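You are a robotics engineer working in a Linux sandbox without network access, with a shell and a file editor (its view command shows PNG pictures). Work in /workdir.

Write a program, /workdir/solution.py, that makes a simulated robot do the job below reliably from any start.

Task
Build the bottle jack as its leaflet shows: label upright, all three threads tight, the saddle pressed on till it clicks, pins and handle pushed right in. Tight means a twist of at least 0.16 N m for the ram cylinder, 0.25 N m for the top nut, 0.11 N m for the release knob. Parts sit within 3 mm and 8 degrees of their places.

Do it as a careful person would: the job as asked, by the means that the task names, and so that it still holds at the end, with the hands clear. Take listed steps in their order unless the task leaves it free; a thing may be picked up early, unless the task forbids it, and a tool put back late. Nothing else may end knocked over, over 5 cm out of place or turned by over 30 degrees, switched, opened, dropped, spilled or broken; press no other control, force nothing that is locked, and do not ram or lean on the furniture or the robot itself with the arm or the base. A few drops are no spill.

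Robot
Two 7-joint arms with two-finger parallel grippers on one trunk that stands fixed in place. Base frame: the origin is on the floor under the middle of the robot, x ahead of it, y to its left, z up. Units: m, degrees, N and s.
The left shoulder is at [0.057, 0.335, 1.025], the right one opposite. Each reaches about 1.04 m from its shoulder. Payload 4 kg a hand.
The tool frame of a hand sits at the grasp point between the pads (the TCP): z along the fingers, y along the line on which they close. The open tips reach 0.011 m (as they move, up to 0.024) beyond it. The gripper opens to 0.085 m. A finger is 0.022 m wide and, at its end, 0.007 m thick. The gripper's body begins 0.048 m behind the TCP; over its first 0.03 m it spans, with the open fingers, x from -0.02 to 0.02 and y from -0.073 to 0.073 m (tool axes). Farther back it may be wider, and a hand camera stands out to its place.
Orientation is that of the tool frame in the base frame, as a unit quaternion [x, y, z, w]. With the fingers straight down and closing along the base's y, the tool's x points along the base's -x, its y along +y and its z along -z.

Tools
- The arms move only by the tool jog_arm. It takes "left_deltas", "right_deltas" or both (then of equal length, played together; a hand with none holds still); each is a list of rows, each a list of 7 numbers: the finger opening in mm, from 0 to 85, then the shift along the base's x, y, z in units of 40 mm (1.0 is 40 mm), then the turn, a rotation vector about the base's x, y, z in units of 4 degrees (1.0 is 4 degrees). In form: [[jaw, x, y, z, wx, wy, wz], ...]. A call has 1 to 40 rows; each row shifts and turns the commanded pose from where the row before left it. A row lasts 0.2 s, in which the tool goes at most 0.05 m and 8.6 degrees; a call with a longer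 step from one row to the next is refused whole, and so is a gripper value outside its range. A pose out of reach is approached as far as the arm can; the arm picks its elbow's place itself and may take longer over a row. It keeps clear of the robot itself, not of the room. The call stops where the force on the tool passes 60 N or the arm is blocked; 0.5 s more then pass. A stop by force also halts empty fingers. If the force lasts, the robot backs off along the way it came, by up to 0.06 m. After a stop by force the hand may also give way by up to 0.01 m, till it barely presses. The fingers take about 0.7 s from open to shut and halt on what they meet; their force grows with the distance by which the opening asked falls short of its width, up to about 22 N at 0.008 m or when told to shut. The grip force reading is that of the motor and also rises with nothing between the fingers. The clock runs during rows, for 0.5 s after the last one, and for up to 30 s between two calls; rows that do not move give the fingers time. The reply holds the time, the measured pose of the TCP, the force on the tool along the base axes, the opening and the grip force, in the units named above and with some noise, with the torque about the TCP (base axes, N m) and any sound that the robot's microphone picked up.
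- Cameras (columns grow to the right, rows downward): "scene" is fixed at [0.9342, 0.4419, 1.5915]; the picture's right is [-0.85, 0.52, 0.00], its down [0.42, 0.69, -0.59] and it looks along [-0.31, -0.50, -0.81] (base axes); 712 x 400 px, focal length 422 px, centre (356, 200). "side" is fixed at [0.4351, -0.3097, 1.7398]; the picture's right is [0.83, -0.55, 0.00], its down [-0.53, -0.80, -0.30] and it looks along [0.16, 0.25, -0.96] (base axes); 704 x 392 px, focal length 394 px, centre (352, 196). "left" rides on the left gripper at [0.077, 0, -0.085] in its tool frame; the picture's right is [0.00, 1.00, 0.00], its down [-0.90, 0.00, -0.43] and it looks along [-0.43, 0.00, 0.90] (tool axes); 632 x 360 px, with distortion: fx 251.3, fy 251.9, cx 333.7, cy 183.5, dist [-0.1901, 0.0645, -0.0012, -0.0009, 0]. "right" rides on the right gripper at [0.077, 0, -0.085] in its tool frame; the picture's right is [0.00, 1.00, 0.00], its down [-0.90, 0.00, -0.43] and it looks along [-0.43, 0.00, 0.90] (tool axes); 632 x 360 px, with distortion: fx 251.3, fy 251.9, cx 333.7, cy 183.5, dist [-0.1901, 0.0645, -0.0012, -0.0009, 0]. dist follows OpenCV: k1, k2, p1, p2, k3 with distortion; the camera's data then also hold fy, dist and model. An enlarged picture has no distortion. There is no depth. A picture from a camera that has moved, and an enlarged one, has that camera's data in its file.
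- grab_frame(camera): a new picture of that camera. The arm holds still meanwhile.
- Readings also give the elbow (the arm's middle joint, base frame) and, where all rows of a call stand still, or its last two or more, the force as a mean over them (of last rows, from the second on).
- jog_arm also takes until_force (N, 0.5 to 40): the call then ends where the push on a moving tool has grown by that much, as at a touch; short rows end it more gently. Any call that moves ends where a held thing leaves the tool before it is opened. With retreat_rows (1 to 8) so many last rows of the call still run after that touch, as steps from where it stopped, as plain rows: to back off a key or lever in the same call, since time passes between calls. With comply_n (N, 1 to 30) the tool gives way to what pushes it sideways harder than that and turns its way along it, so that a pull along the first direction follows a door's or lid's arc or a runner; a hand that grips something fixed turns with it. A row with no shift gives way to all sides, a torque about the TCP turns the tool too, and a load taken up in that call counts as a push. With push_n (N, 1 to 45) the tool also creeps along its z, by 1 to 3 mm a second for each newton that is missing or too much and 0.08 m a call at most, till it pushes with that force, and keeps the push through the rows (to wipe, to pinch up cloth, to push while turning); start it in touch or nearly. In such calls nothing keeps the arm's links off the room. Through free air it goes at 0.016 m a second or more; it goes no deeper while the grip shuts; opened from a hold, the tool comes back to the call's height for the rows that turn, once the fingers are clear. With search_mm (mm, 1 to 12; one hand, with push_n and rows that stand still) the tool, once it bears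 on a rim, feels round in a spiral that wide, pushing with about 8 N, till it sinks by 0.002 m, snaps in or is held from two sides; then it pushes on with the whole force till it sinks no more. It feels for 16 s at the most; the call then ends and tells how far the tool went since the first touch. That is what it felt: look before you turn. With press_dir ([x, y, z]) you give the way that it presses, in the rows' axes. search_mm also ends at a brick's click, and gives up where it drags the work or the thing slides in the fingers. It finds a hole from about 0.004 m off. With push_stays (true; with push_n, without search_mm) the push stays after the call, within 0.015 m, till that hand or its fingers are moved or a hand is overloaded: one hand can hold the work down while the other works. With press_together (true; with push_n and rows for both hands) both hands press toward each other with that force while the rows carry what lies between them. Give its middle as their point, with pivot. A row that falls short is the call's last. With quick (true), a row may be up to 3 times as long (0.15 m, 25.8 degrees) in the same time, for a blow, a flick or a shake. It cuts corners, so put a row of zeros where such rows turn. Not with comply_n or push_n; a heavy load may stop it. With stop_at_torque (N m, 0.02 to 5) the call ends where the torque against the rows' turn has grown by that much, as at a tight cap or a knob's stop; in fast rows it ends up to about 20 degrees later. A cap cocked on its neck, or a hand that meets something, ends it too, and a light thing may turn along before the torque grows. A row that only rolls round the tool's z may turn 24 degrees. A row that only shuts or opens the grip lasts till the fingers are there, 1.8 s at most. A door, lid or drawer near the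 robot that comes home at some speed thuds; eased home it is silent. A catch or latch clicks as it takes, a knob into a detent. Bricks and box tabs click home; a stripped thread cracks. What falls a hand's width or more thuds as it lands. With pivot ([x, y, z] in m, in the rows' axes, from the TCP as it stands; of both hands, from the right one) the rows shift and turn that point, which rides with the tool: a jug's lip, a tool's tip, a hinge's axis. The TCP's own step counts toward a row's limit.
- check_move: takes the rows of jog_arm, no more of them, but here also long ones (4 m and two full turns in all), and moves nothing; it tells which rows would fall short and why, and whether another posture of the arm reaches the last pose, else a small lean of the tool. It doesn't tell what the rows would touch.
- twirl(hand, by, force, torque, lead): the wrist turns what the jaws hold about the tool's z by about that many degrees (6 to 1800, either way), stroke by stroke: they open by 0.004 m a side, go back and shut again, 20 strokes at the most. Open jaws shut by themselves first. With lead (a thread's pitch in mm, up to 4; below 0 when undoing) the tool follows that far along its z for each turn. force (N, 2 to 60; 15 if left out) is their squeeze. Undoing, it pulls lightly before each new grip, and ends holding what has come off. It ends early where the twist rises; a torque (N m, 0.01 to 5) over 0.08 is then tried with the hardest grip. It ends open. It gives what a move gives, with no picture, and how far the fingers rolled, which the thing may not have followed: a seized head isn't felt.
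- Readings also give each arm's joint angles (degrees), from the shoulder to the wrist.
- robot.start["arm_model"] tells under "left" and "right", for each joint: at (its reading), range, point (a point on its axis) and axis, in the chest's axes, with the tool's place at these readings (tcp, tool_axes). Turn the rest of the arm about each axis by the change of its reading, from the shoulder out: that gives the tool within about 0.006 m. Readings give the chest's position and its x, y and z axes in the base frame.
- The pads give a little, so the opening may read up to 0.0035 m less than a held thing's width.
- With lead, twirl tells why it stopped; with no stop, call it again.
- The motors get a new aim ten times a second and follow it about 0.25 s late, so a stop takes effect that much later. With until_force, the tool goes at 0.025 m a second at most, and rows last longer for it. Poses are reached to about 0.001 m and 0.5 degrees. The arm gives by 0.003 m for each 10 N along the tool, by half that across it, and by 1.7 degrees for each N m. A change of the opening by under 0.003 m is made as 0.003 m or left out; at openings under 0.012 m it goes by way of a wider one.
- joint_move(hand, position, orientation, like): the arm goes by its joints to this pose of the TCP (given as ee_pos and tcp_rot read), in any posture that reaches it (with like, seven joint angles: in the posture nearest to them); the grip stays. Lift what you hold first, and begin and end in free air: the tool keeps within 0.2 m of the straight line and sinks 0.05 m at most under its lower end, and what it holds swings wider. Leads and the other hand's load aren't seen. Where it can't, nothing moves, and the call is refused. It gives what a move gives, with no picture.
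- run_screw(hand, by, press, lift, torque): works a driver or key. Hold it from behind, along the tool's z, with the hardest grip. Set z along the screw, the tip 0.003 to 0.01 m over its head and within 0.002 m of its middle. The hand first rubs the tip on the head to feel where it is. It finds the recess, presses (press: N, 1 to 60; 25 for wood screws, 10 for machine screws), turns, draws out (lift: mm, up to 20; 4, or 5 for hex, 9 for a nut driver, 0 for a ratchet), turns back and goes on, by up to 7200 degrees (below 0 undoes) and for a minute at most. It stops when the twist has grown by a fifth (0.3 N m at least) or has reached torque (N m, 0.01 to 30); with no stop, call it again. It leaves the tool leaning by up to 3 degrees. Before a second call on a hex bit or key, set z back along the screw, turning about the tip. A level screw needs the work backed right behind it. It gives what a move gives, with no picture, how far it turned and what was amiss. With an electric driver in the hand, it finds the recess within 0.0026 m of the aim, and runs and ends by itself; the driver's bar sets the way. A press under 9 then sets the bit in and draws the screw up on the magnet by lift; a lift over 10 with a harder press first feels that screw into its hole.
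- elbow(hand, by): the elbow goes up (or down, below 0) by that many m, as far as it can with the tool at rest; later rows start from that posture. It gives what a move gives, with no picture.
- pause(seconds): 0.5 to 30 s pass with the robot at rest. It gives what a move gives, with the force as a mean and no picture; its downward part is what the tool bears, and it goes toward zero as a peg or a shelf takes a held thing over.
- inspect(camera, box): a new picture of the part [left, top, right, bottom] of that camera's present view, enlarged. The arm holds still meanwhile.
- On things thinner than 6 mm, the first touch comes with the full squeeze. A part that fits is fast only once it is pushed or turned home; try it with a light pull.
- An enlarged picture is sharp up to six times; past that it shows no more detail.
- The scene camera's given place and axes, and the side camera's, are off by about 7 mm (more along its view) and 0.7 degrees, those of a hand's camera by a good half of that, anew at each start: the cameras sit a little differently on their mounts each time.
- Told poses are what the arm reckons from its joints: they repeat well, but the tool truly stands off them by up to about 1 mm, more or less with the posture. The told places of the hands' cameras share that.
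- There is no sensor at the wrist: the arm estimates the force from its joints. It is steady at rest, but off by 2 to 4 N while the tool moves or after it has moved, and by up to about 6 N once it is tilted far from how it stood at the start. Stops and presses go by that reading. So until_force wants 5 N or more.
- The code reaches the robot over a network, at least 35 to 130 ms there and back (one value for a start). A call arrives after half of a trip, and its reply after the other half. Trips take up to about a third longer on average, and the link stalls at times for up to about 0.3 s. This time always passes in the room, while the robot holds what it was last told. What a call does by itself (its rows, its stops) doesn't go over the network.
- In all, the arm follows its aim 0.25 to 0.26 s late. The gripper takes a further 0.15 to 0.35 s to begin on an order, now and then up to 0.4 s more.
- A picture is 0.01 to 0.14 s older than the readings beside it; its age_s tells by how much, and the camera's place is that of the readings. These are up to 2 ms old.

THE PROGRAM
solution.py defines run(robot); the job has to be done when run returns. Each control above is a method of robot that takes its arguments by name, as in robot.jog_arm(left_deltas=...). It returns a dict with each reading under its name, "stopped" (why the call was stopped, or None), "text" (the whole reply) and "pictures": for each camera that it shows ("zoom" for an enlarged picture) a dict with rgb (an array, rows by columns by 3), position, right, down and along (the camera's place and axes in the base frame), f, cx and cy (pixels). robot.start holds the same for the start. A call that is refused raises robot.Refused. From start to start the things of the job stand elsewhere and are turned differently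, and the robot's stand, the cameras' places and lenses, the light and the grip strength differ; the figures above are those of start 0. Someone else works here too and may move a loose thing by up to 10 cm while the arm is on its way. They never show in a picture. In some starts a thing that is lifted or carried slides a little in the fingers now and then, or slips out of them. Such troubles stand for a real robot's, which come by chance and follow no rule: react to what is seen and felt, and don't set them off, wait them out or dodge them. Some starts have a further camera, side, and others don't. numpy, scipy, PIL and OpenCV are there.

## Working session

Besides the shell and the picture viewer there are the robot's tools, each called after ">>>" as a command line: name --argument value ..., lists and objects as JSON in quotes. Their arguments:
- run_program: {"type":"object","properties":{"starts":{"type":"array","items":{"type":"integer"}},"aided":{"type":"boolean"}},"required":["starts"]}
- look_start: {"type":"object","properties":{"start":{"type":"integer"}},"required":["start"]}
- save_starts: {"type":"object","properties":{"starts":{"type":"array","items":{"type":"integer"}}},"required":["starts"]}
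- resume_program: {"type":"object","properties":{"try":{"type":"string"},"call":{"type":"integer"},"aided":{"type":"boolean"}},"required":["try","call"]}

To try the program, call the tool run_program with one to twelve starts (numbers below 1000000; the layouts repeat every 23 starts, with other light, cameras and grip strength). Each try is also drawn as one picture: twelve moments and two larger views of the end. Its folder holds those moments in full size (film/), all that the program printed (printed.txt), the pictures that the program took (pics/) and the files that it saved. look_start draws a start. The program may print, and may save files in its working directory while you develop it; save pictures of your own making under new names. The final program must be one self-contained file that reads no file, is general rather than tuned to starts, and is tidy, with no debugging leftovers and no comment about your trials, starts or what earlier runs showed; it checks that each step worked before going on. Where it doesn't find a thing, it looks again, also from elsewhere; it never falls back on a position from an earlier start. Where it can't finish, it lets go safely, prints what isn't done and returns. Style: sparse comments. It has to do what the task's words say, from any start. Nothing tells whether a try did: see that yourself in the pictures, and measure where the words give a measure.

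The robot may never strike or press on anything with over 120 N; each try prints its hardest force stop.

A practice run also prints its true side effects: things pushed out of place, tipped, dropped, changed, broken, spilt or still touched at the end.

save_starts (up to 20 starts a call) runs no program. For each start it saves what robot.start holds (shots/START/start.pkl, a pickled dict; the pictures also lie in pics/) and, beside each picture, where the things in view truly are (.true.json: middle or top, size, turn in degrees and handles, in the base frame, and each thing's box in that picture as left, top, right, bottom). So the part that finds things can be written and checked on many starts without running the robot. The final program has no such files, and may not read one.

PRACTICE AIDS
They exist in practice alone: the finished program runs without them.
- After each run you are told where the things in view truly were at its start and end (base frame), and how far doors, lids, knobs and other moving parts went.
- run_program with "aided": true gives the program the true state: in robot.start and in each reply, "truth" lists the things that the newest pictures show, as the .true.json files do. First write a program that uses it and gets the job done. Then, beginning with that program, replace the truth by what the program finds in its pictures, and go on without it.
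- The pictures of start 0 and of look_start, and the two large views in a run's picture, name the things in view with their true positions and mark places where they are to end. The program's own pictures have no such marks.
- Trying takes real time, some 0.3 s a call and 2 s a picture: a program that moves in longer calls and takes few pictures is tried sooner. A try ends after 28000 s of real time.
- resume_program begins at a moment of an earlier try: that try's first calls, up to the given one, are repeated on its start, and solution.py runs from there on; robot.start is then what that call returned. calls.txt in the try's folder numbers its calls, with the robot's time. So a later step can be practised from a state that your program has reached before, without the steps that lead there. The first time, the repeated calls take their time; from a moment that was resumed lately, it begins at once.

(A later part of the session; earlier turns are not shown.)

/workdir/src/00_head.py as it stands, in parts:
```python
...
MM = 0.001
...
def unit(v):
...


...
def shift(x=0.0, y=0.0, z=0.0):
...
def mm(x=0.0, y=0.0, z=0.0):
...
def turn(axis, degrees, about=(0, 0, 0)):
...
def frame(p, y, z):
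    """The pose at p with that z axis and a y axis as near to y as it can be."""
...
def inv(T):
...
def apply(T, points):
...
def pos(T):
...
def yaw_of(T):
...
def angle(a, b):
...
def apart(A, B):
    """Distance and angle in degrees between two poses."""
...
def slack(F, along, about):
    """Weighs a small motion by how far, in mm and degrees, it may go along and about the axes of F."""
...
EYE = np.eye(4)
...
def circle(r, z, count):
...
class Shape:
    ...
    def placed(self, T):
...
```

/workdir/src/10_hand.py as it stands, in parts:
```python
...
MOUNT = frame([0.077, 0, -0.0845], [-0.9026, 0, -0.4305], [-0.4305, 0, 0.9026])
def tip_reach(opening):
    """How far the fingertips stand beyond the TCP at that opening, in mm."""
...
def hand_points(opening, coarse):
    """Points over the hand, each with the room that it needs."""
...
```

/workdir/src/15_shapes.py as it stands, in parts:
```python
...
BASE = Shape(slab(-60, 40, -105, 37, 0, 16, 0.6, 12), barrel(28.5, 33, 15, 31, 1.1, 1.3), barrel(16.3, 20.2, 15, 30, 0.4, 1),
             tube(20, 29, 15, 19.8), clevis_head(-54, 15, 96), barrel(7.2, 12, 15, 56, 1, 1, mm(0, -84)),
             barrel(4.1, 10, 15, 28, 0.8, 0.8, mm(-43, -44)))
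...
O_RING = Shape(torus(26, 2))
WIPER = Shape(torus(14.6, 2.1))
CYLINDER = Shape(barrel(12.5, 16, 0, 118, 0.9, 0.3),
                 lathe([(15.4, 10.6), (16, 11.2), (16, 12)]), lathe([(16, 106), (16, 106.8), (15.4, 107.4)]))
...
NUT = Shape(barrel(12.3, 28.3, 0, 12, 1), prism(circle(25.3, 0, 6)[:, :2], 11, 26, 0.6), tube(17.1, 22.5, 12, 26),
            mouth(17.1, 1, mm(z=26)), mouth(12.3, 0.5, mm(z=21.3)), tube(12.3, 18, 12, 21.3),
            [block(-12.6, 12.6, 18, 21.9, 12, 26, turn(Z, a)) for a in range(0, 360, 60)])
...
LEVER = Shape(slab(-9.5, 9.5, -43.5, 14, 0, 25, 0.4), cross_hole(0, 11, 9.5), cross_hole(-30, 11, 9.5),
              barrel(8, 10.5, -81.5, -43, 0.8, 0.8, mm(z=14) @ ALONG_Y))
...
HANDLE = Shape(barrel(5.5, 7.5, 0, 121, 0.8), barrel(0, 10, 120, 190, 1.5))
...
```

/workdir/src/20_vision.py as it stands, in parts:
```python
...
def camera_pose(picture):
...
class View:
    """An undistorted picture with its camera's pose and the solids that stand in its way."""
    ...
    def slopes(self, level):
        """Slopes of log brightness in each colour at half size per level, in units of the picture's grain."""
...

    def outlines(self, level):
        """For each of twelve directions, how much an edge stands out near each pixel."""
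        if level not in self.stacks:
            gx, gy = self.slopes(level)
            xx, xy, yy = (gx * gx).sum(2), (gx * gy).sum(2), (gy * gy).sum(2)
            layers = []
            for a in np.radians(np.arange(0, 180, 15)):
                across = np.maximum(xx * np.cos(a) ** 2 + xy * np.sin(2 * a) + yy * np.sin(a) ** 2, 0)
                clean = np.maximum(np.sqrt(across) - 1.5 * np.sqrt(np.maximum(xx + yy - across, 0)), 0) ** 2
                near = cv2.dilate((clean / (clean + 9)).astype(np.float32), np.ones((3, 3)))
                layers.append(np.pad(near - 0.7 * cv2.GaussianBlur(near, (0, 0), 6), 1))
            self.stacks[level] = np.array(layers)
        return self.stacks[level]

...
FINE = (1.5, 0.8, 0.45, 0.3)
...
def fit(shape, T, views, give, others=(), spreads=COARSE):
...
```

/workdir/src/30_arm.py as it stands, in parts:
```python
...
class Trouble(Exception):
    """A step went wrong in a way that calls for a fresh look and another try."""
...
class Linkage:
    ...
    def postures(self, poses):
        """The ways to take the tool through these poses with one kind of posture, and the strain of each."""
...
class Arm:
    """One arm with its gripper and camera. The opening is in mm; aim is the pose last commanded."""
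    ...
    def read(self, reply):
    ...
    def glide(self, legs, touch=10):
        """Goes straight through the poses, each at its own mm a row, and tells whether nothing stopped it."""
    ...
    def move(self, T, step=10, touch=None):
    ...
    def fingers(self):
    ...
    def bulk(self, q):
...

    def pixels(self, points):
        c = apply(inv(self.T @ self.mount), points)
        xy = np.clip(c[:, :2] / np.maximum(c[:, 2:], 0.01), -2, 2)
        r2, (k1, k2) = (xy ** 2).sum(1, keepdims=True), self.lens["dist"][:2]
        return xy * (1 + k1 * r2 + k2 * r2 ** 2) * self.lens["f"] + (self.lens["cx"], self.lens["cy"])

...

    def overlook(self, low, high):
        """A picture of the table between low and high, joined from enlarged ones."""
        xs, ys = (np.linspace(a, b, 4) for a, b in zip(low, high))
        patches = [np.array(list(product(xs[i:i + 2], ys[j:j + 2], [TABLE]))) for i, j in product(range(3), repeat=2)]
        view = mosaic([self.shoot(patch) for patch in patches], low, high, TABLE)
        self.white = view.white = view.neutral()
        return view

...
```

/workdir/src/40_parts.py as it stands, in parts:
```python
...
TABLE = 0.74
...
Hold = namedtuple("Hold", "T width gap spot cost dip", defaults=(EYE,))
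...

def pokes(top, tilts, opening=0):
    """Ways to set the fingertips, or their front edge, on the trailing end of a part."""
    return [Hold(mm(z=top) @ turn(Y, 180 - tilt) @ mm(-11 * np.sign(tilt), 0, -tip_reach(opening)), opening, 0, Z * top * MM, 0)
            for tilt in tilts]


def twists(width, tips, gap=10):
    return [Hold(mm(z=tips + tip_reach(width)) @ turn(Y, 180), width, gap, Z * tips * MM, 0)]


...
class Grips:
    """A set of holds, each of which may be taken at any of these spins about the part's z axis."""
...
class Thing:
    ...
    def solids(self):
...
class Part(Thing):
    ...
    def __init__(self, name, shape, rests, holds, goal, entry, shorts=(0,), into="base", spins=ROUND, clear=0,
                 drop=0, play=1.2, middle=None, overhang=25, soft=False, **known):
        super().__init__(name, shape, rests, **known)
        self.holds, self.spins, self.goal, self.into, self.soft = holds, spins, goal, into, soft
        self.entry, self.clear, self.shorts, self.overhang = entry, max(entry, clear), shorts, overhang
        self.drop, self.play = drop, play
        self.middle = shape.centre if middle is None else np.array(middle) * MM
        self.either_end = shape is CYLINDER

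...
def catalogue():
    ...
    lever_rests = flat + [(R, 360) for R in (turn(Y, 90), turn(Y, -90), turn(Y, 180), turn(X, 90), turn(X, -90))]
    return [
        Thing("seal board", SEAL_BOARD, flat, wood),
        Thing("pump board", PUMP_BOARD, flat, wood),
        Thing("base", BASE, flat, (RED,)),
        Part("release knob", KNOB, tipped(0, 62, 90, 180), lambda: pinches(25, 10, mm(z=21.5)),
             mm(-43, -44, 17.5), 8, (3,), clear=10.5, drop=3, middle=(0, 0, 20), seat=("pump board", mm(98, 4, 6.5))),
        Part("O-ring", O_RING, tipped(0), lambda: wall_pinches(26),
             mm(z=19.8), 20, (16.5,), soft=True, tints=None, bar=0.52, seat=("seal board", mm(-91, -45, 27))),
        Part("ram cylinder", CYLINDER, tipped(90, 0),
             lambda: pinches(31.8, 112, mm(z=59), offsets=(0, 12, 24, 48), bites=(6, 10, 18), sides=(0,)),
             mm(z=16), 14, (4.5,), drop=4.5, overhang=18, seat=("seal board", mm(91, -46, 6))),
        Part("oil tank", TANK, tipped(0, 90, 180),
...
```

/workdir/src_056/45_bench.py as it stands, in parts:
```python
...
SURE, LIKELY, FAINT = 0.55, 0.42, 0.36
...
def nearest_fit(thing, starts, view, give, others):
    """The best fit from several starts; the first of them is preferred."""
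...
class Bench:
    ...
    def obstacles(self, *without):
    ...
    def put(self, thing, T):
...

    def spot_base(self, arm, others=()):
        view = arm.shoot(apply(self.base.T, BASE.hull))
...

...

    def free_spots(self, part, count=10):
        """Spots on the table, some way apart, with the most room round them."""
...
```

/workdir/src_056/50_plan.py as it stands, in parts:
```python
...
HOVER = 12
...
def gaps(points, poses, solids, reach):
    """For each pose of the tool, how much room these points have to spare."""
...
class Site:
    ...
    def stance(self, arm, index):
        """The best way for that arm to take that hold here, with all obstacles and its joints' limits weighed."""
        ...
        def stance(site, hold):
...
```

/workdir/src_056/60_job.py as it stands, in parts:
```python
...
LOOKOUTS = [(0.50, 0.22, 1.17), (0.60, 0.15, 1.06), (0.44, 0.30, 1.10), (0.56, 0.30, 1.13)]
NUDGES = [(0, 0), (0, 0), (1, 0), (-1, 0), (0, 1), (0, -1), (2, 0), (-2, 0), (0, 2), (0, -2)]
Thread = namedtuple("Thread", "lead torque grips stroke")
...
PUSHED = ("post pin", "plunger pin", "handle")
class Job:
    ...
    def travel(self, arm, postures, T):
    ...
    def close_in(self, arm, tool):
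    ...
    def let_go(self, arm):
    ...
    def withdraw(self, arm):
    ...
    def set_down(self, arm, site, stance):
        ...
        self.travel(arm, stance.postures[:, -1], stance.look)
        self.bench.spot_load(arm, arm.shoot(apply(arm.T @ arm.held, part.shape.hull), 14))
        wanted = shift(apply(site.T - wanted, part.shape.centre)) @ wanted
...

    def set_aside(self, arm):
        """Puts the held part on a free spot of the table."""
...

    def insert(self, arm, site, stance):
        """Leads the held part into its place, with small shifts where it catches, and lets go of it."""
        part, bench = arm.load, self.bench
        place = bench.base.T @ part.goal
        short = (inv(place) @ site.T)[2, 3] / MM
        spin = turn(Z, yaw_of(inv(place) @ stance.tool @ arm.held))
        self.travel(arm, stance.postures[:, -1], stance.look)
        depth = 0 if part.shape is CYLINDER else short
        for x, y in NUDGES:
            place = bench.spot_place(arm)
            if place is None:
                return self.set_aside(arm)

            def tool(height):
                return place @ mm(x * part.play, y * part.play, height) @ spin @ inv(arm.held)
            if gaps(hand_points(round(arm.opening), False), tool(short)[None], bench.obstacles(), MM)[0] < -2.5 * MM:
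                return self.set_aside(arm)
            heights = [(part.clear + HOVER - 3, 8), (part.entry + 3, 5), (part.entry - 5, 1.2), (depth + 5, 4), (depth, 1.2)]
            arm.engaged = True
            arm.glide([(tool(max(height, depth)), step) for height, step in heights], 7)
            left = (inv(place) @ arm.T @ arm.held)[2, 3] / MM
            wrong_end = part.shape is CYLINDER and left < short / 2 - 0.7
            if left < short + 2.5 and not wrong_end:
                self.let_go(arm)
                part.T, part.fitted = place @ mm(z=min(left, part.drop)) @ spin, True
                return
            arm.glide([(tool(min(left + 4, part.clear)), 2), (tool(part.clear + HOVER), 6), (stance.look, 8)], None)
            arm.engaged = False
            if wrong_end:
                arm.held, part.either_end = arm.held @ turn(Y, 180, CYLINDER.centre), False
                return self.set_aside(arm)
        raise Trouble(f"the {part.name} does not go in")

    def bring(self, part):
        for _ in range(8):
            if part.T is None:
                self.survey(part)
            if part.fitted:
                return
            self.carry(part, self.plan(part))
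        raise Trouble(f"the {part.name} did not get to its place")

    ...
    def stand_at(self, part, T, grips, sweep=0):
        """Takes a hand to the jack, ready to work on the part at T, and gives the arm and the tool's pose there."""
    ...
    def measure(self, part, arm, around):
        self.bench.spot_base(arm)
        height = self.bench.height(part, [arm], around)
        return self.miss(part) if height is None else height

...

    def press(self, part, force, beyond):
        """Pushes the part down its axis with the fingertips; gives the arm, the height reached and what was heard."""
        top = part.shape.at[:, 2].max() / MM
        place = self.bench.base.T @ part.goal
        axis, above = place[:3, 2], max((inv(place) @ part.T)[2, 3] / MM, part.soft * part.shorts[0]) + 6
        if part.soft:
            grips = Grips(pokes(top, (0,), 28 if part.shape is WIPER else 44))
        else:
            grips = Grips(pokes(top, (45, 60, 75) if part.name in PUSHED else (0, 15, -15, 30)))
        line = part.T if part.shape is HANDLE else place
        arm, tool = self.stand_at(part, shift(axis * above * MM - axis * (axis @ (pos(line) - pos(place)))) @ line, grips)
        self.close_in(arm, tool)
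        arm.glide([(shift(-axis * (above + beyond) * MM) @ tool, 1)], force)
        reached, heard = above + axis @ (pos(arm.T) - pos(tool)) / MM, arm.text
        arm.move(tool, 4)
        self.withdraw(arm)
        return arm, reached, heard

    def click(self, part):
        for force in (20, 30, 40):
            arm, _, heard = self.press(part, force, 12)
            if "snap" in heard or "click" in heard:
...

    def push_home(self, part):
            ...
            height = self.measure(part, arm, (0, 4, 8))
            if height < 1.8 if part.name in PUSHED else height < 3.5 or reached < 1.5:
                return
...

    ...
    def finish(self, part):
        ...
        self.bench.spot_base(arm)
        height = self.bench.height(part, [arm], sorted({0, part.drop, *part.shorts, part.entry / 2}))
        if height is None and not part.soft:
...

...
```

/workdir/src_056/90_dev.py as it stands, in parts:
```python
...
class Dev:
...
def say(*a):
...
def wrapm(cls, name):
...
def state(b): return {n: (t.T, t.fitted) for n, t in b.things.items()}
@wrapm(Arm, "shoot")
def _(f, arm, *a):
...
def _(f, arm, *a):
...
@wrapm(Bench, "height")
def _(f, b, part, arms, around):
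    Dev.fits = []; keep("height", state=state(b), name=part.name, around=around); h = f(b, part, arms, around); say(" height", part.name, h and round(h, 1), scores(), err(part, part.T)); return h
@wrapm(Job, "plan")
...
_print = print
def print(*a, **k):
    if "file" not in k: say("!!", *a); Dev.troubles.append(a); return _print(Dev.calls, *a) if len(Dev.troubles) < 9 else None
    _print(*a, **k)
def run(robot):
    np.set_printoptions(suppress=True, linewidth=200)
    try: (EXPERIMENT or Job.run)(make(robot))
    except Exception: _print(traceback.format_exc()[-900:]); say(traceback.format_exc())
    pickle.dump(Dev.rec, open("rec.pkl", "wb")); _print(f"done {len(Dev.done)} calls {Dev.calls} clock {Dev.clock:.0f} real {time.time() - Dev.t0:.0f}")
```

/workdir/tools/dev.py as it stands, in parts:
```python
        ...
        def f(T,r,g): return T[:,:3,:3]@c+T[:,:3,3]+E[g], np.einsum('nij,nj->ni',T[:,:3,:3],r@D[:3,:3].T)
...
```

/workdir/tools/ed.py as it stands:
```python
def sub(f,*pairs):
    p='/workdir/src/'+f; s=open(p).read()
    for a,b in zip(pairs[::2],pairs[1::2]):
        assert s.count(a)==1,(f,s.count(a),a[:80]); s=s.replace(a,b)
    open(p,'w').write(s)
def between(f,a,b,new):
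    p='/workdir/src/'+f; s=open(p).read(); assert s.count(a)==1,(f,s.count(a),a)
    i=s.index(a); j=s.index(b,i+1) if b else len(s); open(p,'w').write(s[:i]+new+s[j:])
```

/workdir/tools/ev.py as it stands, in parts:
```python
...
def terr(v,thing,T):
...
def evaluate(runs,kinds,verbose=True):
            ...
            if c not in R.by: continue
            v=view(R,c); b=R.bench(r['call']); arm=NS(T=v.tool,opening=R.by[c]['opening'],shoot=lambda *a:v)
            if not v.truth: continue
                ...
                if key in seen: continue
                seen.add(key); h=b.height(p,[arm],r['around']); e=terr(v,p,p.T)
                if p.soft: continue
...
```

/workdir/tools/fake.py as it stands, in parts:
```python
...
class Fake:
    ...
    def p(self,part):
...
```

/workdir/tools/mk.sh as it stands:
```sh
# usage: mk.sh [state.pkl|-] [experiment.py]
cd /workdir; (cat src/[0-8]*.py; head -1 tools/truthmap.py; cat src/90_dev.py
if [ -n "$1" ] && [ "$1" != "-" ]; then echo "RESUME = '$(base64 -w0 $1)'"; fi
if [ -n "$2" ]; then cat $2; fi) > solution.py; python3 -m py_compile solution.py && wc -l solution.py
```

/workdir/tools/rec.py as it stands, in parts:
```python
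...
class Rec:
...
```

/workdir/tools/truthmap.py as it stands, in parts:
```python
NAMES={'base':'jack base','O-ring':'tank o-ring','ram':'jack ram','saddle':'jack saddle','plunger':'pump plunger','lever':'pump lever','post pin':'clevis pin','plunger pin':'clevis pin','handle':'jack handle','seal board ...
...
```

View /tmp/m.png

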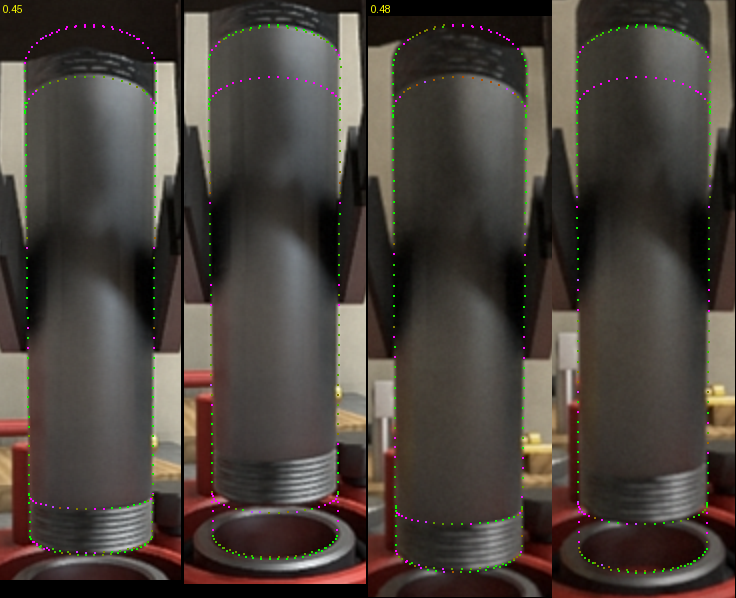

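```bash
cd /workdir; export OMP_NUM_THREADS=1 OPENBLAS_NUM_THREADS=1; python3 - <<'E'
import sys; sys.path.insert(0,'tools')
from ed import *
sub('20_vision.py','''    def outlines(self, level):''','''    def keep_shared(self, other):
        """Drops the edges that another picture of the same size does not have in the same place."""
        for level in range(4):
            own, theirs = np.array(self.slopes(level)), np.array(other.slopes(level))
            self.levels[level] = np.where((own ** 2).sum((0, 3), keepdims=True) < (theirs ** 2).sum((0, 3), keepdims=True), own, theirs)

    def outlines(self, level):''')
between('30_arm.py',"    def pixels(","    def overlook(",'''    def box(self, points, border):
        """The part of the camera's picture that holds these points of the tool frame, as far as it sees them."""
        c = apply(inv(self.mount), points)
        xy = np.clip(c[:, :2] / np.maximum(c[:, 2:], 0.01), -2, 2)
        r2, (k1, k2) = (xy ** 2).sum(1, keepdims=True), self.lens["dist"][:2]
        size = np.array(self.lens["rgb"].shape[1::-1])
        uv = np.clip(xy * (1 + k1 * r2 + k2 * r2 ** 2) * self.lens["f"] + (self.lens["cx"], self.lens["cy"]), 0, size)
        half = size / 2 * np.clip(((np.ptp(uv, axis=0) + 2 * border) / size).max(), 1 / 6, 1)
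        middle = np.clip((uv.min(0) + uv.max(0)) / 2, half, size - half)
        return [int(round(v)) for v in (*(middle - half), *(middle + half))]

    def enlarge(self, box):
        picture = self.robot.inspect(camera=self.name, box=box)["pictures"]["zoom"]
        self.T = frame(pos(self.T), *(camera_pose(picture) @ inv(MOUNT))[:3, 1:3].T)
        return View(picture, self.T @ self.mount, self.fingers(), self.white)

    def shoot(self, points, border=8):
        return self.enlarge(self.box(apply(inv(self.T), points), border))

    def shoot_load(self, way):
        """A picture of the held part without its background, which shifts as the hand goes that way and back."""
        box, here = self.box(apply(self.held, self.load.shape.hull), 22), self.aim
        self.move(shift(way) @ here, 8)
        other = self.enlarge(box)
        self.move(here, 8)
        view = self.enlarge(box)
        view.keep_shared(other)
        return view

''')
between('45_bench.py',"    def spot_base(","    def free_spots(",'''    def fit_base(self, arm, others):
        view = arm.shoot(apply(self.base.T, BASE.hull))
        flat = shift(*self.base.T[:2, 3], TABLE) @ turn(Z, yaw_of(self.base.T))
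        starts = [mm(x, y) @ flat for x, y in ((0, 0), (4, 0), (-4, 0), (0, 4), (0, -4))]
        give = slack(flat @ mm(0, -34, 20), (2, 2, 0.5), (0.2, 0.2, 2))
        return nearest_fit(self.base, starts, view, give, [*self.solids(self.base), *others])

    def spot_base(self, arm, others=()):
        found = self.fit_base(arm, others)
        if found.score > LIKELY:
            self.put(self.base, found.T)
        elif found.score < FAINT and found.length > 60 * MM:
            found = self.fit_base(arm.partner, [*others, *arm.fingers(), *arm.bulk(arm.q)[:2]])
            if found.score < FAINT or apart(found.T, self.base.T)[0] > 5 * MM:
                raise Trouble("the base is not where it was seen")

    def spot_load(self, arm, view):
        """Measures how the held part sits in the fingers, where it may have slid or swung."""
        part, T = arm.load, arm.T @ arm.held
        if part.soft:
            pinch = arm.T @ mm(-10, 0, tip_reach(4) - 1)
            found = fit(part.shape, T, [view], slack(pinch, (1, 0.3, 1), (2.5, 2.5, 2.5)), (), (2.5, *FINE))
            arm.held = inv(arm.T) @ (found.T if found.score > FAINT else T)
            return True
        pinch = arm.T @ mm(z=tip_reach(arm.opening) - 7)
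        found = fit(part.shape, T, [view], slack(pinch, (0.8, 0.3, 0.4), (0.4, 0.8, 0.4)), (), FINE)
        if found.score < 0.65:
            starts = [mm(z=-down) @ turn(arm.T[:3, 1], swing, pos(pinch)) @ T for down in (0, 3, 6, 10) for swing in (0, -7, 7)]
            loose = nearest_fit(part, starts, view, slack(pinch, (4, 0.4, 4), (0.6, 8, 1)), ())
            found = loose if loose.score > found.score + 0.07 else found
        if found.score > 0.25:
            arm.held = inv(arm.T) @ found.T
        return found.score > 0.25

    def spot_place(self, arm):
        """Measures where the held part is to go on the jack."""
        part = arm.load
        into, load = self.things[part.into], part.shape.placed(arm.T @ arm.held)
        self.spot_base(arm, load)
        mouth = apply(self.base.T @ part.goal @ mm(z=part.entry), circle(0.035, 0, 8))
        view = arm.shoot(mouth, 12)
        give = slack(shift(mouth.mean(0)), (1, 1, 0.3), (0.3, 0.3, 0.3 if into is self.base else 1))
        if into.shape is LEVER:
            give = slack(into.T, (0.7, 0.7, 1), (2, 1, 2))
        found = fit(into.shape, into.T, [view], give, self.solids(into) + load, (2, *FINE))
        seen = found.T if found.score > LIKELY else into.T
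        if into.shape is LEVER:
            return seen @ inv(into.goal) @ part.goal
        return shift(apply(seen @ inv(into.T), mouth.mean(0)) - mouth.mean(0)) @ self.base.T @ part.goal

    def height(self, part, arm, around):
        """How many mm short of its place a fitted part is, looked for at these heights; None if it is not there.
        A ring may hang aslant: then its highest side counts, and its x axis is turned to that side."""
        place = self.base.T @ part.goal
        place = frame(pos(place), part.T[:3, 1], place[:3, 2])
        view = arm.shoot(apply(place @ mm(z=np.mean(around)), part.shape.hull), 14)
        starts, give = [place @ mm(z=z) for z in around], slack(place, (0.6, 0.6, 6), (1, 1, 15 if part.shape is NUT else 2))
        if part.shape is HANDLE or part.soft:
            give = slack(place, (0.8, 0.8, 6), (5, 5, 1))
        if part.soft:
            starts += [place @ turn(Z, a) @ mm(z=4.5) @ turn(Y, 0.26 / part.shape.radius) for a in range(0, 360, 60)]
        others = self.solids(part)
        found = max((fit(part.shape, T, [view], give, others, (2.5, *FINE)) for T in starts), key=lambda f: f.score)
        if found.score < (part.bar if part.soft else FAINT):
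            return None
        part.T = found.T
        if part.soft:
            part.T = found.T @ turn(Z, yaw_of(inv(found.T) @ frame(pos(place), np.cross(found.T[:3, 2], Z + 1e-9), Z)))
        return apply(inv(place) @ part.T, X * part.shape.radius * part.soft)[2] / MM

''')
sub('60_job.py',"self.bench.spot_load(arm, arm.shoot(apply(arm.T @ arm.held, part.shape.hull), 14))","self.bench.spot_load(arm, arm.shoot_load(Z * 15 * MM))",
"self.bench.height(part, [arm], around)","self.bench.height(part, arm, around)","self.bench.height(part, [arm], sorted(","self.bench.height(part, arm, sorted(",
"NUDGES = [(0, 0), (0, 0), (1, 0), (-1, 0), (0, 1), (0, -1), (2, 0), (-2, 0), (0, 2), (0, -2)]",
"NUDGES = [(0, 0), (1, 0), (-1, 0), (0, 0), (0, 1), (0, -1), (2, 0), (-2, 0), (0, 2), (0, -2)]")
between('60_job.py',"    def insert(","    def bring(",'''    def insert(self, arm, site, stance):
        """Leads the held part into its place, with small shifts where it catches, and lets go of it."""
        part, bench = arm.load, self.bench
        place = bench.base.T @ part.goal
        short = (inv(place) @ site.T)[2, 3] / MM
        spin = turn(Z, yaw_of(inv(place) @ stance.tool @ arm.held))
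        unsure = turn(Z, 0 if part.shape is LEVER else yaw_of(inv(place) @ stance.tool @ MOUNT @ turn(Y, -90)))
        bias = (spin @ inv(arm.held))[:2, :2] @ (0, 0) - unit(apply(spin, arm.hold.spot)[:2]) * part.bias
        depth = 0 if part.shape is CYLINDER else short
        self.travel(arm, stance.postures[:, -1], stance.look)
        for nudge in NUDGES:
            if not bench.spot_load(arm, arm.shoot_load(place[:3, 2] * 15 * MM)):
                return self.set_aside(arm)
            place = bench.spot_place(arm) @ mm(*(unsure[:2, :2] @ nudge * part.play + bias))

            def tool(height):
                return place @ mm(z=height) @ spin @ inv(arm.held)
            if gaps(hand_points(round(arm.opening), False), tool(short)[None], bench.obstacles(), MM)[0] < -2.5 * MM:
                return self.set_aside(arm)
            heights = [(part.clear + HOVER - 3, 8), (part.entry + 3, 5), (part.entry - 5, 1.2), (depth + 5, 4), (depth, 1.2)]
            arm.engaged = True
            arm.glide([(tool(max(height, depth)), step) for height, step in heights], 7)
            left = (inv(place) @ arm.T @ arm.held)[2, 3] / MM
            wrong_end = part.shape is CYLINDER and left < short / 2
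            inside = not wrong_end and left < short + np.clip((part.entry - short) / 2, 2.5, 4)
            if not inside and not wrong_end and left < part.entry - 1:
                inside = not arm.move(tool(left + 4), 1, 7)
                arm.move(tool(left), 1, 7) if inside else None
            if inside:
                self.let_go(arm)
                part.T, part.fitted = place @ mm(z=min(left, part.drop)) @ spin, True
                return
            arm.glide([(tool(min(left + 5, part.clear)), 2), (tool(part.clear + HOVER), 6), (stance.look, 8)], None)
            arm.engaged = False
            if wrong_end:
                arm.held, part.either_end = arm.held @ turn(Y, 180, CYLINDER.centre), False
                return self.set_aside(arm)
        raise Trouble(f"the {part.name} does not go in")

''')
sub('60_job.py',"        bias = (spin @ inv(arm.held))[:2, :2] @ (0, 0) - unit(apply(spin, arm.hold.spot)[:2]) * part.bias\n","        bias = -unit(apply(spin @ inv(arm.held), Z * 0.02)[:2]) * part.bias\n",
'''                inside = not arm.move(tool(left + 4), 1, 7)
                arm.move(tool(left), 1, 7) if inside else None
            if inside:
''','''                inside = not arm.move(tool(left + 4), 1, 7)
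            if inside:
''')
between('60_job.py',"    def press(","    def click(",'''    def press(self, part, force, beyond):
        """Pushes the part down its axis with the fingertips; gives the arm, the height reached and what was heard."""
        top = part.shape.at[:, 2].max() / MM
        place = self.bench.base.T @ part.goal
        axis, above = place[:3, 2], max((inv(place) @ part.T)[2, 3] / MM, part.soft * part.shorts[0]) + 6
        if part.shape is O_RING:
            grips = Grips(pokes(top, (45, -45), F=mm(24)) + pokes(top, (45, -45), F=mm(24) @ turn(Z, 180)), (0, 20, -20))
        elif part.shape is WIPER:
            grips = Grips(pokes(top, (0,), 28), (90, 270, 60, 120, 240, 300))
        else:
            grips = Grips(pokes(top, (45, 60, 75) if part.name in PUSHED else (0, 15, -15, 30)))
        line = part.T if part.shape is HANDLE else frame(pos(place), part.T[:3, 1], axis)
        arm, tool = self.stand_at(part, shift(axis * above * MM - axis * (axis @ (pos(line) - pos(place)))) @ line, grips)
        self.close_in(arm, tool)
        arm.glide([(shift(-axis * (above + beyond) * MM) @ tool, 1)], force)
        reached, heard = above + axis @ (pos(arm.T) - pos(tool)) / MM, arm.text
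        arm.move(tool, 4)
        self.withdraw(arm)
        return arm, reached, heard

''')
sub('60_job.py',"if height < 1.8 if part.name in PUSHED else height < 3.5 or reached < 1.5:","if height < 1.8 if part.name in PUSHED else height < 3.5 or reached < 1.5 + 2 * (part.shape is O_RING):")
between('40_parts.py',"def pokes(","def twists(",'''def pokes(top, tilts, opening=0, F=EYE):
    """Ways to set the fingertips, or their front edge, on the trailing end of a part."""
    end = F @ mm(z=top)
    return [Hold(end @ turn(Y, 180 - tilt) @ mm(-11 * np.sign(tilt), 0, -tip_reach(opening)), opening, 0, pos(end), 0) for tilt in tilts]


''')
sub('40_parts.py',"drop=0, play=1.2, middle","drop=0, play=1.2, bias=0, middle","self.drop, self.play = drop, play","self.drop, self.play, self.bias = drop, play, bias",
"mm(z=19.8), 20, (16.5,), soft=True,","mm(z=19.8), 20, (16,), bias=1, soft=True,")
sub('90_dev.py','''@wrapm(Arm, "shoot")''','''@wrapm(Arm, "enlarge")''',"def _(f, b, part, arms, around):","def _(f, b, part, arm, around):","h = f(b, part, arms, around)","h = f(b, part, arm, around)")
E
sed -i 's/b.height(p,\[arm\]/b.height(p,arm/; s/shoot=lambda \*a:v)/shoot=lambda *a:v,fingers=lambda:[],bulk=lambda q:[],q=0); arm.partner=arm/' tools/ev.py
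cat > /tmp/a.py <<'E'
import sys; sys.path.insert(0,'/workdir/tools')
from ev import *
for run in ('056_start14','056_start11','056_start8','056_start1','047_start4'):
    R=Rec(run)
    for r in [r for r in R.rec if r['kind']=='height' and 'ring' in r['name']][:2]:
        v=view(R,r['call']+1); b=R.bench(r['call']); p=b.things[r['name']]; h=b.height(p,NS(shoot=lambda *a:v),(0,5,10))
        t=[t for t in v.truth if t['name']==NAMES.get(p.name,p.name)][0]
        print(run,r['call'],h and round(h,1),'tilt',round(angle(p.T[:3,2],Z)),'dir',round(yaw_of(p.T)),'true',t['centre'][2],t['tilt'],terr(v,p,p.T).round(1), 'hand at',(pos(v.tool)-p.centre)[:2].round(3))
E
python3 /tmp/a.py; cat tools/fk.sh
```

```text
056_start14 174 7.2 tilt 9 dir 161 true 0.765 8 [ 0.3  0.7 -0.6] hand at [-0.042  0.045]
056_start14 187 9.0 tilt 9 dir 164 true 0.765 8 [0.3 1.  1.1] hand at [-0.001 -0.   ]
056_start11 180 7.3 tilt 9 dir 64 true 0.765 10 [-0.4 -0.8 -1.6] hand at [0.03  0.056]
056_start11 196 11.2 tilt 11 dir 77 true 0.765 10 [-0.1 -0.3  1.6] hand at [0.    0.001]
056_start8 190 None tilt 0 dir -120 true 0.771 1 [ -1.    0.7 -10.7] hand at [-0.043  0.046]
056_start8 202 1.5 tilt 2 dir 179 true 0.761 0 [-0.9 -0.3 -0.2] hand at [ 0. -0.]
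056_start1 178 0.2 tilt 1 dir -155 true 0.761 0 [ 0.3  0.7 -0.9] hand at [-0.031  0.054]
047_start4 272 2.6 tilt 3 dir -158 true 0.761 0 [-1.  -0.1  1.1] hand at [ 0.001 -0.   ]
047_start4 429 11.3 tilt 2 dir -119 true 0.901 21 [-0.3  0.7 -4.1] hand at [ 0.001 -0.002]
export OMP_NUM_THREADS=1 OPENBLAS_NUM_THREADS=1
(timeout 560 python3 tools/fake.py $1 > /tmp/f1 2>&1 &  timeout 560 python3 tools/fake.py $2 >/tmp/f2 2>&1; wait); cat /tmp/f1 /tmp/f2 | grep -v "^Not done\|^   *[~^]" | uniq -c | cut -c6-${3:-330}
```

```bash
cd /workdir; cat tools/fake.py; sh tools/fk.sh "1 8" "0 11"
```

```text
import sys,json,time,traceback; sys.path.insert(0,'tools')
from dev import *
exec(open('tools/truthmap.py').read())
class Fake:
    class Refused(Exception): pass
    def __init__(s,k):
        s.start=pickle.load(open(f'shots/{k}/start.pkl','rb')); s.r=dict(s.start); s.r['text']=''; s.time=0; s.calls=0
    def set(s,a,T,q,text=''):
        n=a.name; s.r.update({f'{n}_ee_pos':pos(T),f'{n}_tcp_rot':Rotation.from_matrix(T[:3,:3]).as_quat(),f'{n}_joint angles':q,'text':text,'stopped':None}); s.calls+=1; return s.r
    def arm(s,n): return s.job.arms[n=='right']
    def jog_arm(s,left_deltas=None,right_deltas=None,until_force=None):
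        a=s.arm('left' if left_deltas else 'right'); T=a.aim.copy(); q=a.q; rows=left_deltas or right_deltas; assert len(rows)<=40
        for r in rows:
            assert norm(r[1:4])*.04<=.05 and norm(r[4:])*4<=8.6
            p=pos(T)+np.array(r[1:4])*.04; T=from_twist(np.r_[0,0,0,np.radians(np.array(r[4:])*4)])@T; T[:3,3]=p
            for _ in range(4):
                (t,),(P,),(A,)=a.linkage.forward(q); J=np.r_[np.cross(A,pos(t)-P).T,0.15*A.T]
                q=q+np.degrees(J.T@np.linalg.solve(J@J.T+1e-4*np.eye(6),np.r_[pos(T)-pos(t),0.15*rotvec(T[:3,:3]@t[:3,:3].T)]))
            if a.linkage.reach(T)>0.733: print('   !reach',round(a.linkage.reach(T),3))
        if (np.abs(q)>np.abs(a.linkage.range).max(1)).any(): print('   !limit',q.round())
        s.time+=0.5+0.2*len(rows); jaw=rows[-1][0]
        s.r[f'{a.name}_opening']=(jaw if jaw else s.width)*MM
        return s.set(a,T,q,'heard: snap')
    def joint_move(s,hand,position,orientation,like):
        a=s.arm(hand); T=shift(position); T[:3,:3]=Rotation.from_quat(orientation).as_matrix(); s.time+=1+np.abs(like-a.q).max()/20
        return s.set(a,T,np.array(like))
    def twirl(s,hand,**k):
        a=s.arm(hand); return s.set(a,a.T,a.q,'fingers rolled: 500 torque asked for')
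def go(k):
    R=Fake(k); job=R.job=Job(R); b=job.bench; R.width=0
    tr=list({(t['name'],tuple(t['centre'])):t for f in glob.glob(f'shots/{k}/pics/*.true.json') for t in json.load(open(f))['things']}.values())
    TP=true_poses(tr,b.things)
    if 'base' not in TP: TP['base']=shift(*{0:(0.689,-0.04),1:(0.589,-0.09),2:(0.589,0.01),3:(0.589,0.01)}.get(k,(0.639,-0.04)),0.74)@mm(10,34)
    def survey(self,arms,due):
        if self.origin is None:
            for n,T in TP.items(): self.things[n].T=T
            self.origin=self.base.T
    def height(self,part,arms,around):
        P=self.base.T@part.goal; part.T=frame(pos(P),part.T[:3,1],P[:3,2]); return 0.
    Bench.survey=survey; Job.prepare=lambda s:[a.move(mm(z=1120-a.T[2,3]/MM)@a.aim,30) for a in s.arms]; Bench.spot=lambda *a:None; Bench.spot_base=lambda *a:None; Bench.spot_load=lambda *a:True
    Bench.spot_place=lambda self,arm:self.base.T@arm.load.goal; Bench.height=height
    Arm.calibrate=lambda s:True; Arm.shoot=lambda *a:None; Job.turn_label=lambda *a:None
    out=[]; plan,approach=Job.plan,Job.approach
    def tl(T): return round(angle(T[:3,2],-Z))
    def p(self,part):
        t=time.time(); m=plan(self,part)
        out.append(f"{part.name.split()[-1][:4]}{'' if m.end.target is not None else '>'} {m.pick.arm.name[0]}{tl(m.pick.tool)}/{tl(m.place.tool)} {m.total:.1f}"+(f"[{time.time()-t:.0f}s]" if time.time()-t>2 else '')); return m
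    def ap(self,st): R.width=st.hold.width; approach(self,st)
    class J(Job): plan=p; approach=ap
    job.__class__=J
    ins=Job.insert
    def insert(self,arm,site,stance):
        part=arm.load
        if part.shape is CYLINDER:
            g=arm.glide
            def glide(legs,touch=10):
                if len(legs)==5: legs=[(mm(z=4.5)@T,s) for T,s in legs]
                return g(legs,touch)
            arm.glide=glide; ins(self,arm,site,stance); del arm.glide
        else: ins(self,arm,site,stance)
    J.insert=insert
    t=time.time(); job.run(); print(k,f'cpu {time.time()-t:.0f}s robot {R.time:.0f}s calls {R.calls} drag',((pos(b.base.T)-pos(b.origin))*1000).round()[:2],'|'.join(out),flush=True)
if __name__=='__main__':
    for k in map(int,sys.argv[1:]): go(k)
 1 Traceback (most recent call last):
 1   File "/workdir/tools/fake.py", line 64, in <module>
 1     for k in map(int,sys.argv[1:]): go(k)
 1   File "/workdir/tools/fake.py", line 62, in go
 1     t=time.time(); job.run(); print(k,f'cpu {time.time()-t:.0f}s robot {R.time:.0f}s calls {R.calls} drag',((pos(b.base.T)-pos(b.origin))*1000).round()[:2],'|'.join(out),flush=True)
 1   File "/workdir/src/60_job.py", line 421, in run
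 1     self.install(steps[0])
 1   File "/workdir/src/60_job.py", line 388, in install
 1     self.bring(part)
 1   File "/workdir/src/60_job.py", line 209, in bring
 1     self.carry(part, self.plan(part))
 1   File "/workdir/src/60_job.py", line 215, in carry
 1     put(move.pick.arm, move.end, move.place)
 1   File "/workdir/tools/fake.py", line 60, in insert
 1     else: ins(self,arm,site,stance)
 1   File "/workdir/src/60_job.py", line 176, in insert
 1     if not bench.spot_load(arm, arm.shoot_load(place[:3, 2] * 15 * MM)):
 1   File "/workdir/src/30_arm.py", line 215, in shoot_load
 1     other = self.enlarge(box)
 1   File "/workdir/src/30_arm.py", line 204, in enlarge
 1     picture = self.robot.inspect(camera=self.name, box=box)["pictures"]["zoom"]
 1 AttributeError: 'Fake' object has no attribute 'inspect'
 1 Traceback (most recent call last):
 1   File "/workdir/tools/fake.py", line 64, in <module>
 1     for k in map(int,sys.argv[1:]): go(k)
 1   File "/workdir/tools/fake.py", line 62, in go
 1     t=time.time(); job.run(); print(k,f'cpu {time.time()-t:.0f}s robot {R.time:.0f}s calls {R.calls} drag',((pos(b.base.T)-pos(b.origin))*1000).round()[:2],'|'.join(out),flush=True)
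 1   File "/workdir/src/60_job.py", line 421, in run
 1     self.install(steps[0])
 1   File "/workdir/src/60_job.py", line 388, in install
 1     self.bring(part)
 1   File "/workdir/src/60_job.py", line 209, in bring
 1     self.carry(part, self.plan(part))
 1   File "/workdir/src/60_job.py", line 215, in carry
 1     put(move.pick.arm, move.end, move.place)
 1   File "/workdir/tools/fake.py", line 60, in insert
 1     else: ins(self,arm,site,stance)
 1   File "/workdir/src/60_job.py", line 176, in insert
 1     if not bench.spot_load(arm, arm.shoot_load(place[:3, 2] * 15 * MM)):
 1   File "/workdir/src/30_arm.py", line 215, in shoot_load
 1     other = self.enlarge(box)
 1   File "/workdir/src/30_arm.py", line 204, in enlarge
 1     picture = self.robot.inspect(camera=self.name, box=box)["pictures"]["zoom"]
 1 AttributeError: 'Fake' object has no attribute 'inspect'
```

```bash
cd /workdir; python3 - <<'E'
s=open('tools/fake.py').read()
s=s.replace("Arm.shoot=lambda *a:None;","Arm.shoot=lambda *a:None; Arm.shoot_load=lambda a,way:(a.move(shift(way)@a.aim,8),a.move(shift(-way)@a.aim,8));")
s=s.replace("if part.shape is CYLINDER:","if part.shape is CYLINDER and not (os.environ.get('FLIP') and part.either_end and b.things['ram cylinder'].lay):")
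s=s.replace("import sys,json","import os,sys,json").replace("            self.origin=self.base.T\n","            self.origin=self.base.T; c=self.things['ram cylinder']; c.lay=c.T is not None and abs(c.T[2,2])<.5\n")
open('tools/fake.py','w').write(s)
E
FLIP=1 sh tools/fk.sh "1 8 4" "0 11 14" 2>&1 | tail -20
```

```text
 1 1 cpu 16s robot 877s calls 406 drag [0. 0.] knob r0/0 1.2|O-ri l42/42 3.1|cyli> r0/0 6.3|cyli l45/45 1.9|cyli r45/45 3.0|tank r0/0 0.7|ram l15/15 0.6|nut l0/0 1.4|ring l42/42 2.7|sadd r0/0 1.7|plun r0/0 0.5|leve r0/0 0.6|pin r0/30 3.9[3s]|pin r0/30 3.8[3s]|hand r0/0 2.2
 1 8 cpu 13s robot 820s calls 381 drag [0. 0.] knob r0/0 1.2|O-ri l42/42 3.1|cyli l30/60 2.9|cyli l30/60 2.1|tank l15/15 0.6|ram l0/0 0.7|nut l0/0 1.0|ring l42/42 2.7|sadd r15/15 1.3|plun r0/0 0.5|leve r0/0 0.6|pin r0/30 3.9[3s]|pin r0/30 3.8|hand r0/0 2.4
 1 4 cpu 14s robot 754s calls 357 drag [0. 0.] knob r0/0 1.0|O-ri l42/42 3.1|cyli r45/45 2.4|cyli l45/45 1.9|tank l15/15 0.6|ram l15/15 0.6|nut l0/0 1.1|ring l42/42 2.7|sadd r0/0 1.5|plun r0/0 0.5|leve r0/0 0.6|pin r15/33 3.9[3s]|pin r0/30 3.8[3s]|hand r0/0 2.4
 1 0 cpu 13s robot 816s calls 382 drag [-24. -28.] knob r30/30 2.5|O-ri l42/42 3.1|cyli l45/45 2.1|cyli r45/45 2.2|tank l15/15 1.0|ram l30/30 1.2|nut l15/15 1.5|ring l42/42 2.7|sadd r15/15 2.7|plun r0/0 0.5|leve r15/15 1.3|pin r15/33 4.0[2s]|pin r0/30 3.8[2s]|hand r0/0 2.2
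 1 11 cpu 12s robot 789s calls 365 drag [0. 0.] knob r0/0 1.0|O-ri l42/42 3.1|cyli l45/45 1.9|cyli r45/45 2.5|tank l15/15 0.4|ram l15/15 1.1|nut r0/0 1.1|ring l42/42 2.7|sadd r0/0 2.1|plun r0/0 0.5|leve r0/0 0.6|pin r0/30 3.9[2s]|pin r0/30 3.8[2s]|hand r0/0 2.2
 1 14 cpu 14s robot 814s calls 377 drag [0. 0.] knob r0/0 1.0|O-ri l42/42 3.1|cyli l15/75 3.7|cyli r45/45 2.8|tank l15/15 0.4|ram l15/15 0.6|nut r0/0 0.9|ring l42/42 2.7|sadd r0/0 1.7|plun r0/0 0.5|leve r0/0 0.6|pin r0/30 3.9[2s]|pin r0/30 3.8[2s]|hand r0/0 2.4
```

```bash
cd /workdir; python3 - <<'E'
import sys; sys.path.insert(0,'tools')
from ed import *
sub('90_dev.py','''    if "file" not in k: say("!!", *a); Dev.troubles.append(a); return _print(Dev.calls, *a) if len(Dev.troubles) < 9 else None
''','''    if "file" not in k:
        say("!!", *a); Dev.troubles.append(a); _print(Dev.calls, *a)
        if len(Dev.troubles) == 6: raise KeyboardInterrupt
        return
''',"    except Exception: _print","    except KeyboardInterrupt: pass\n    except Exception: _print")
E
sh tools/mk.sh -
```

```text
2073 solution.py
```

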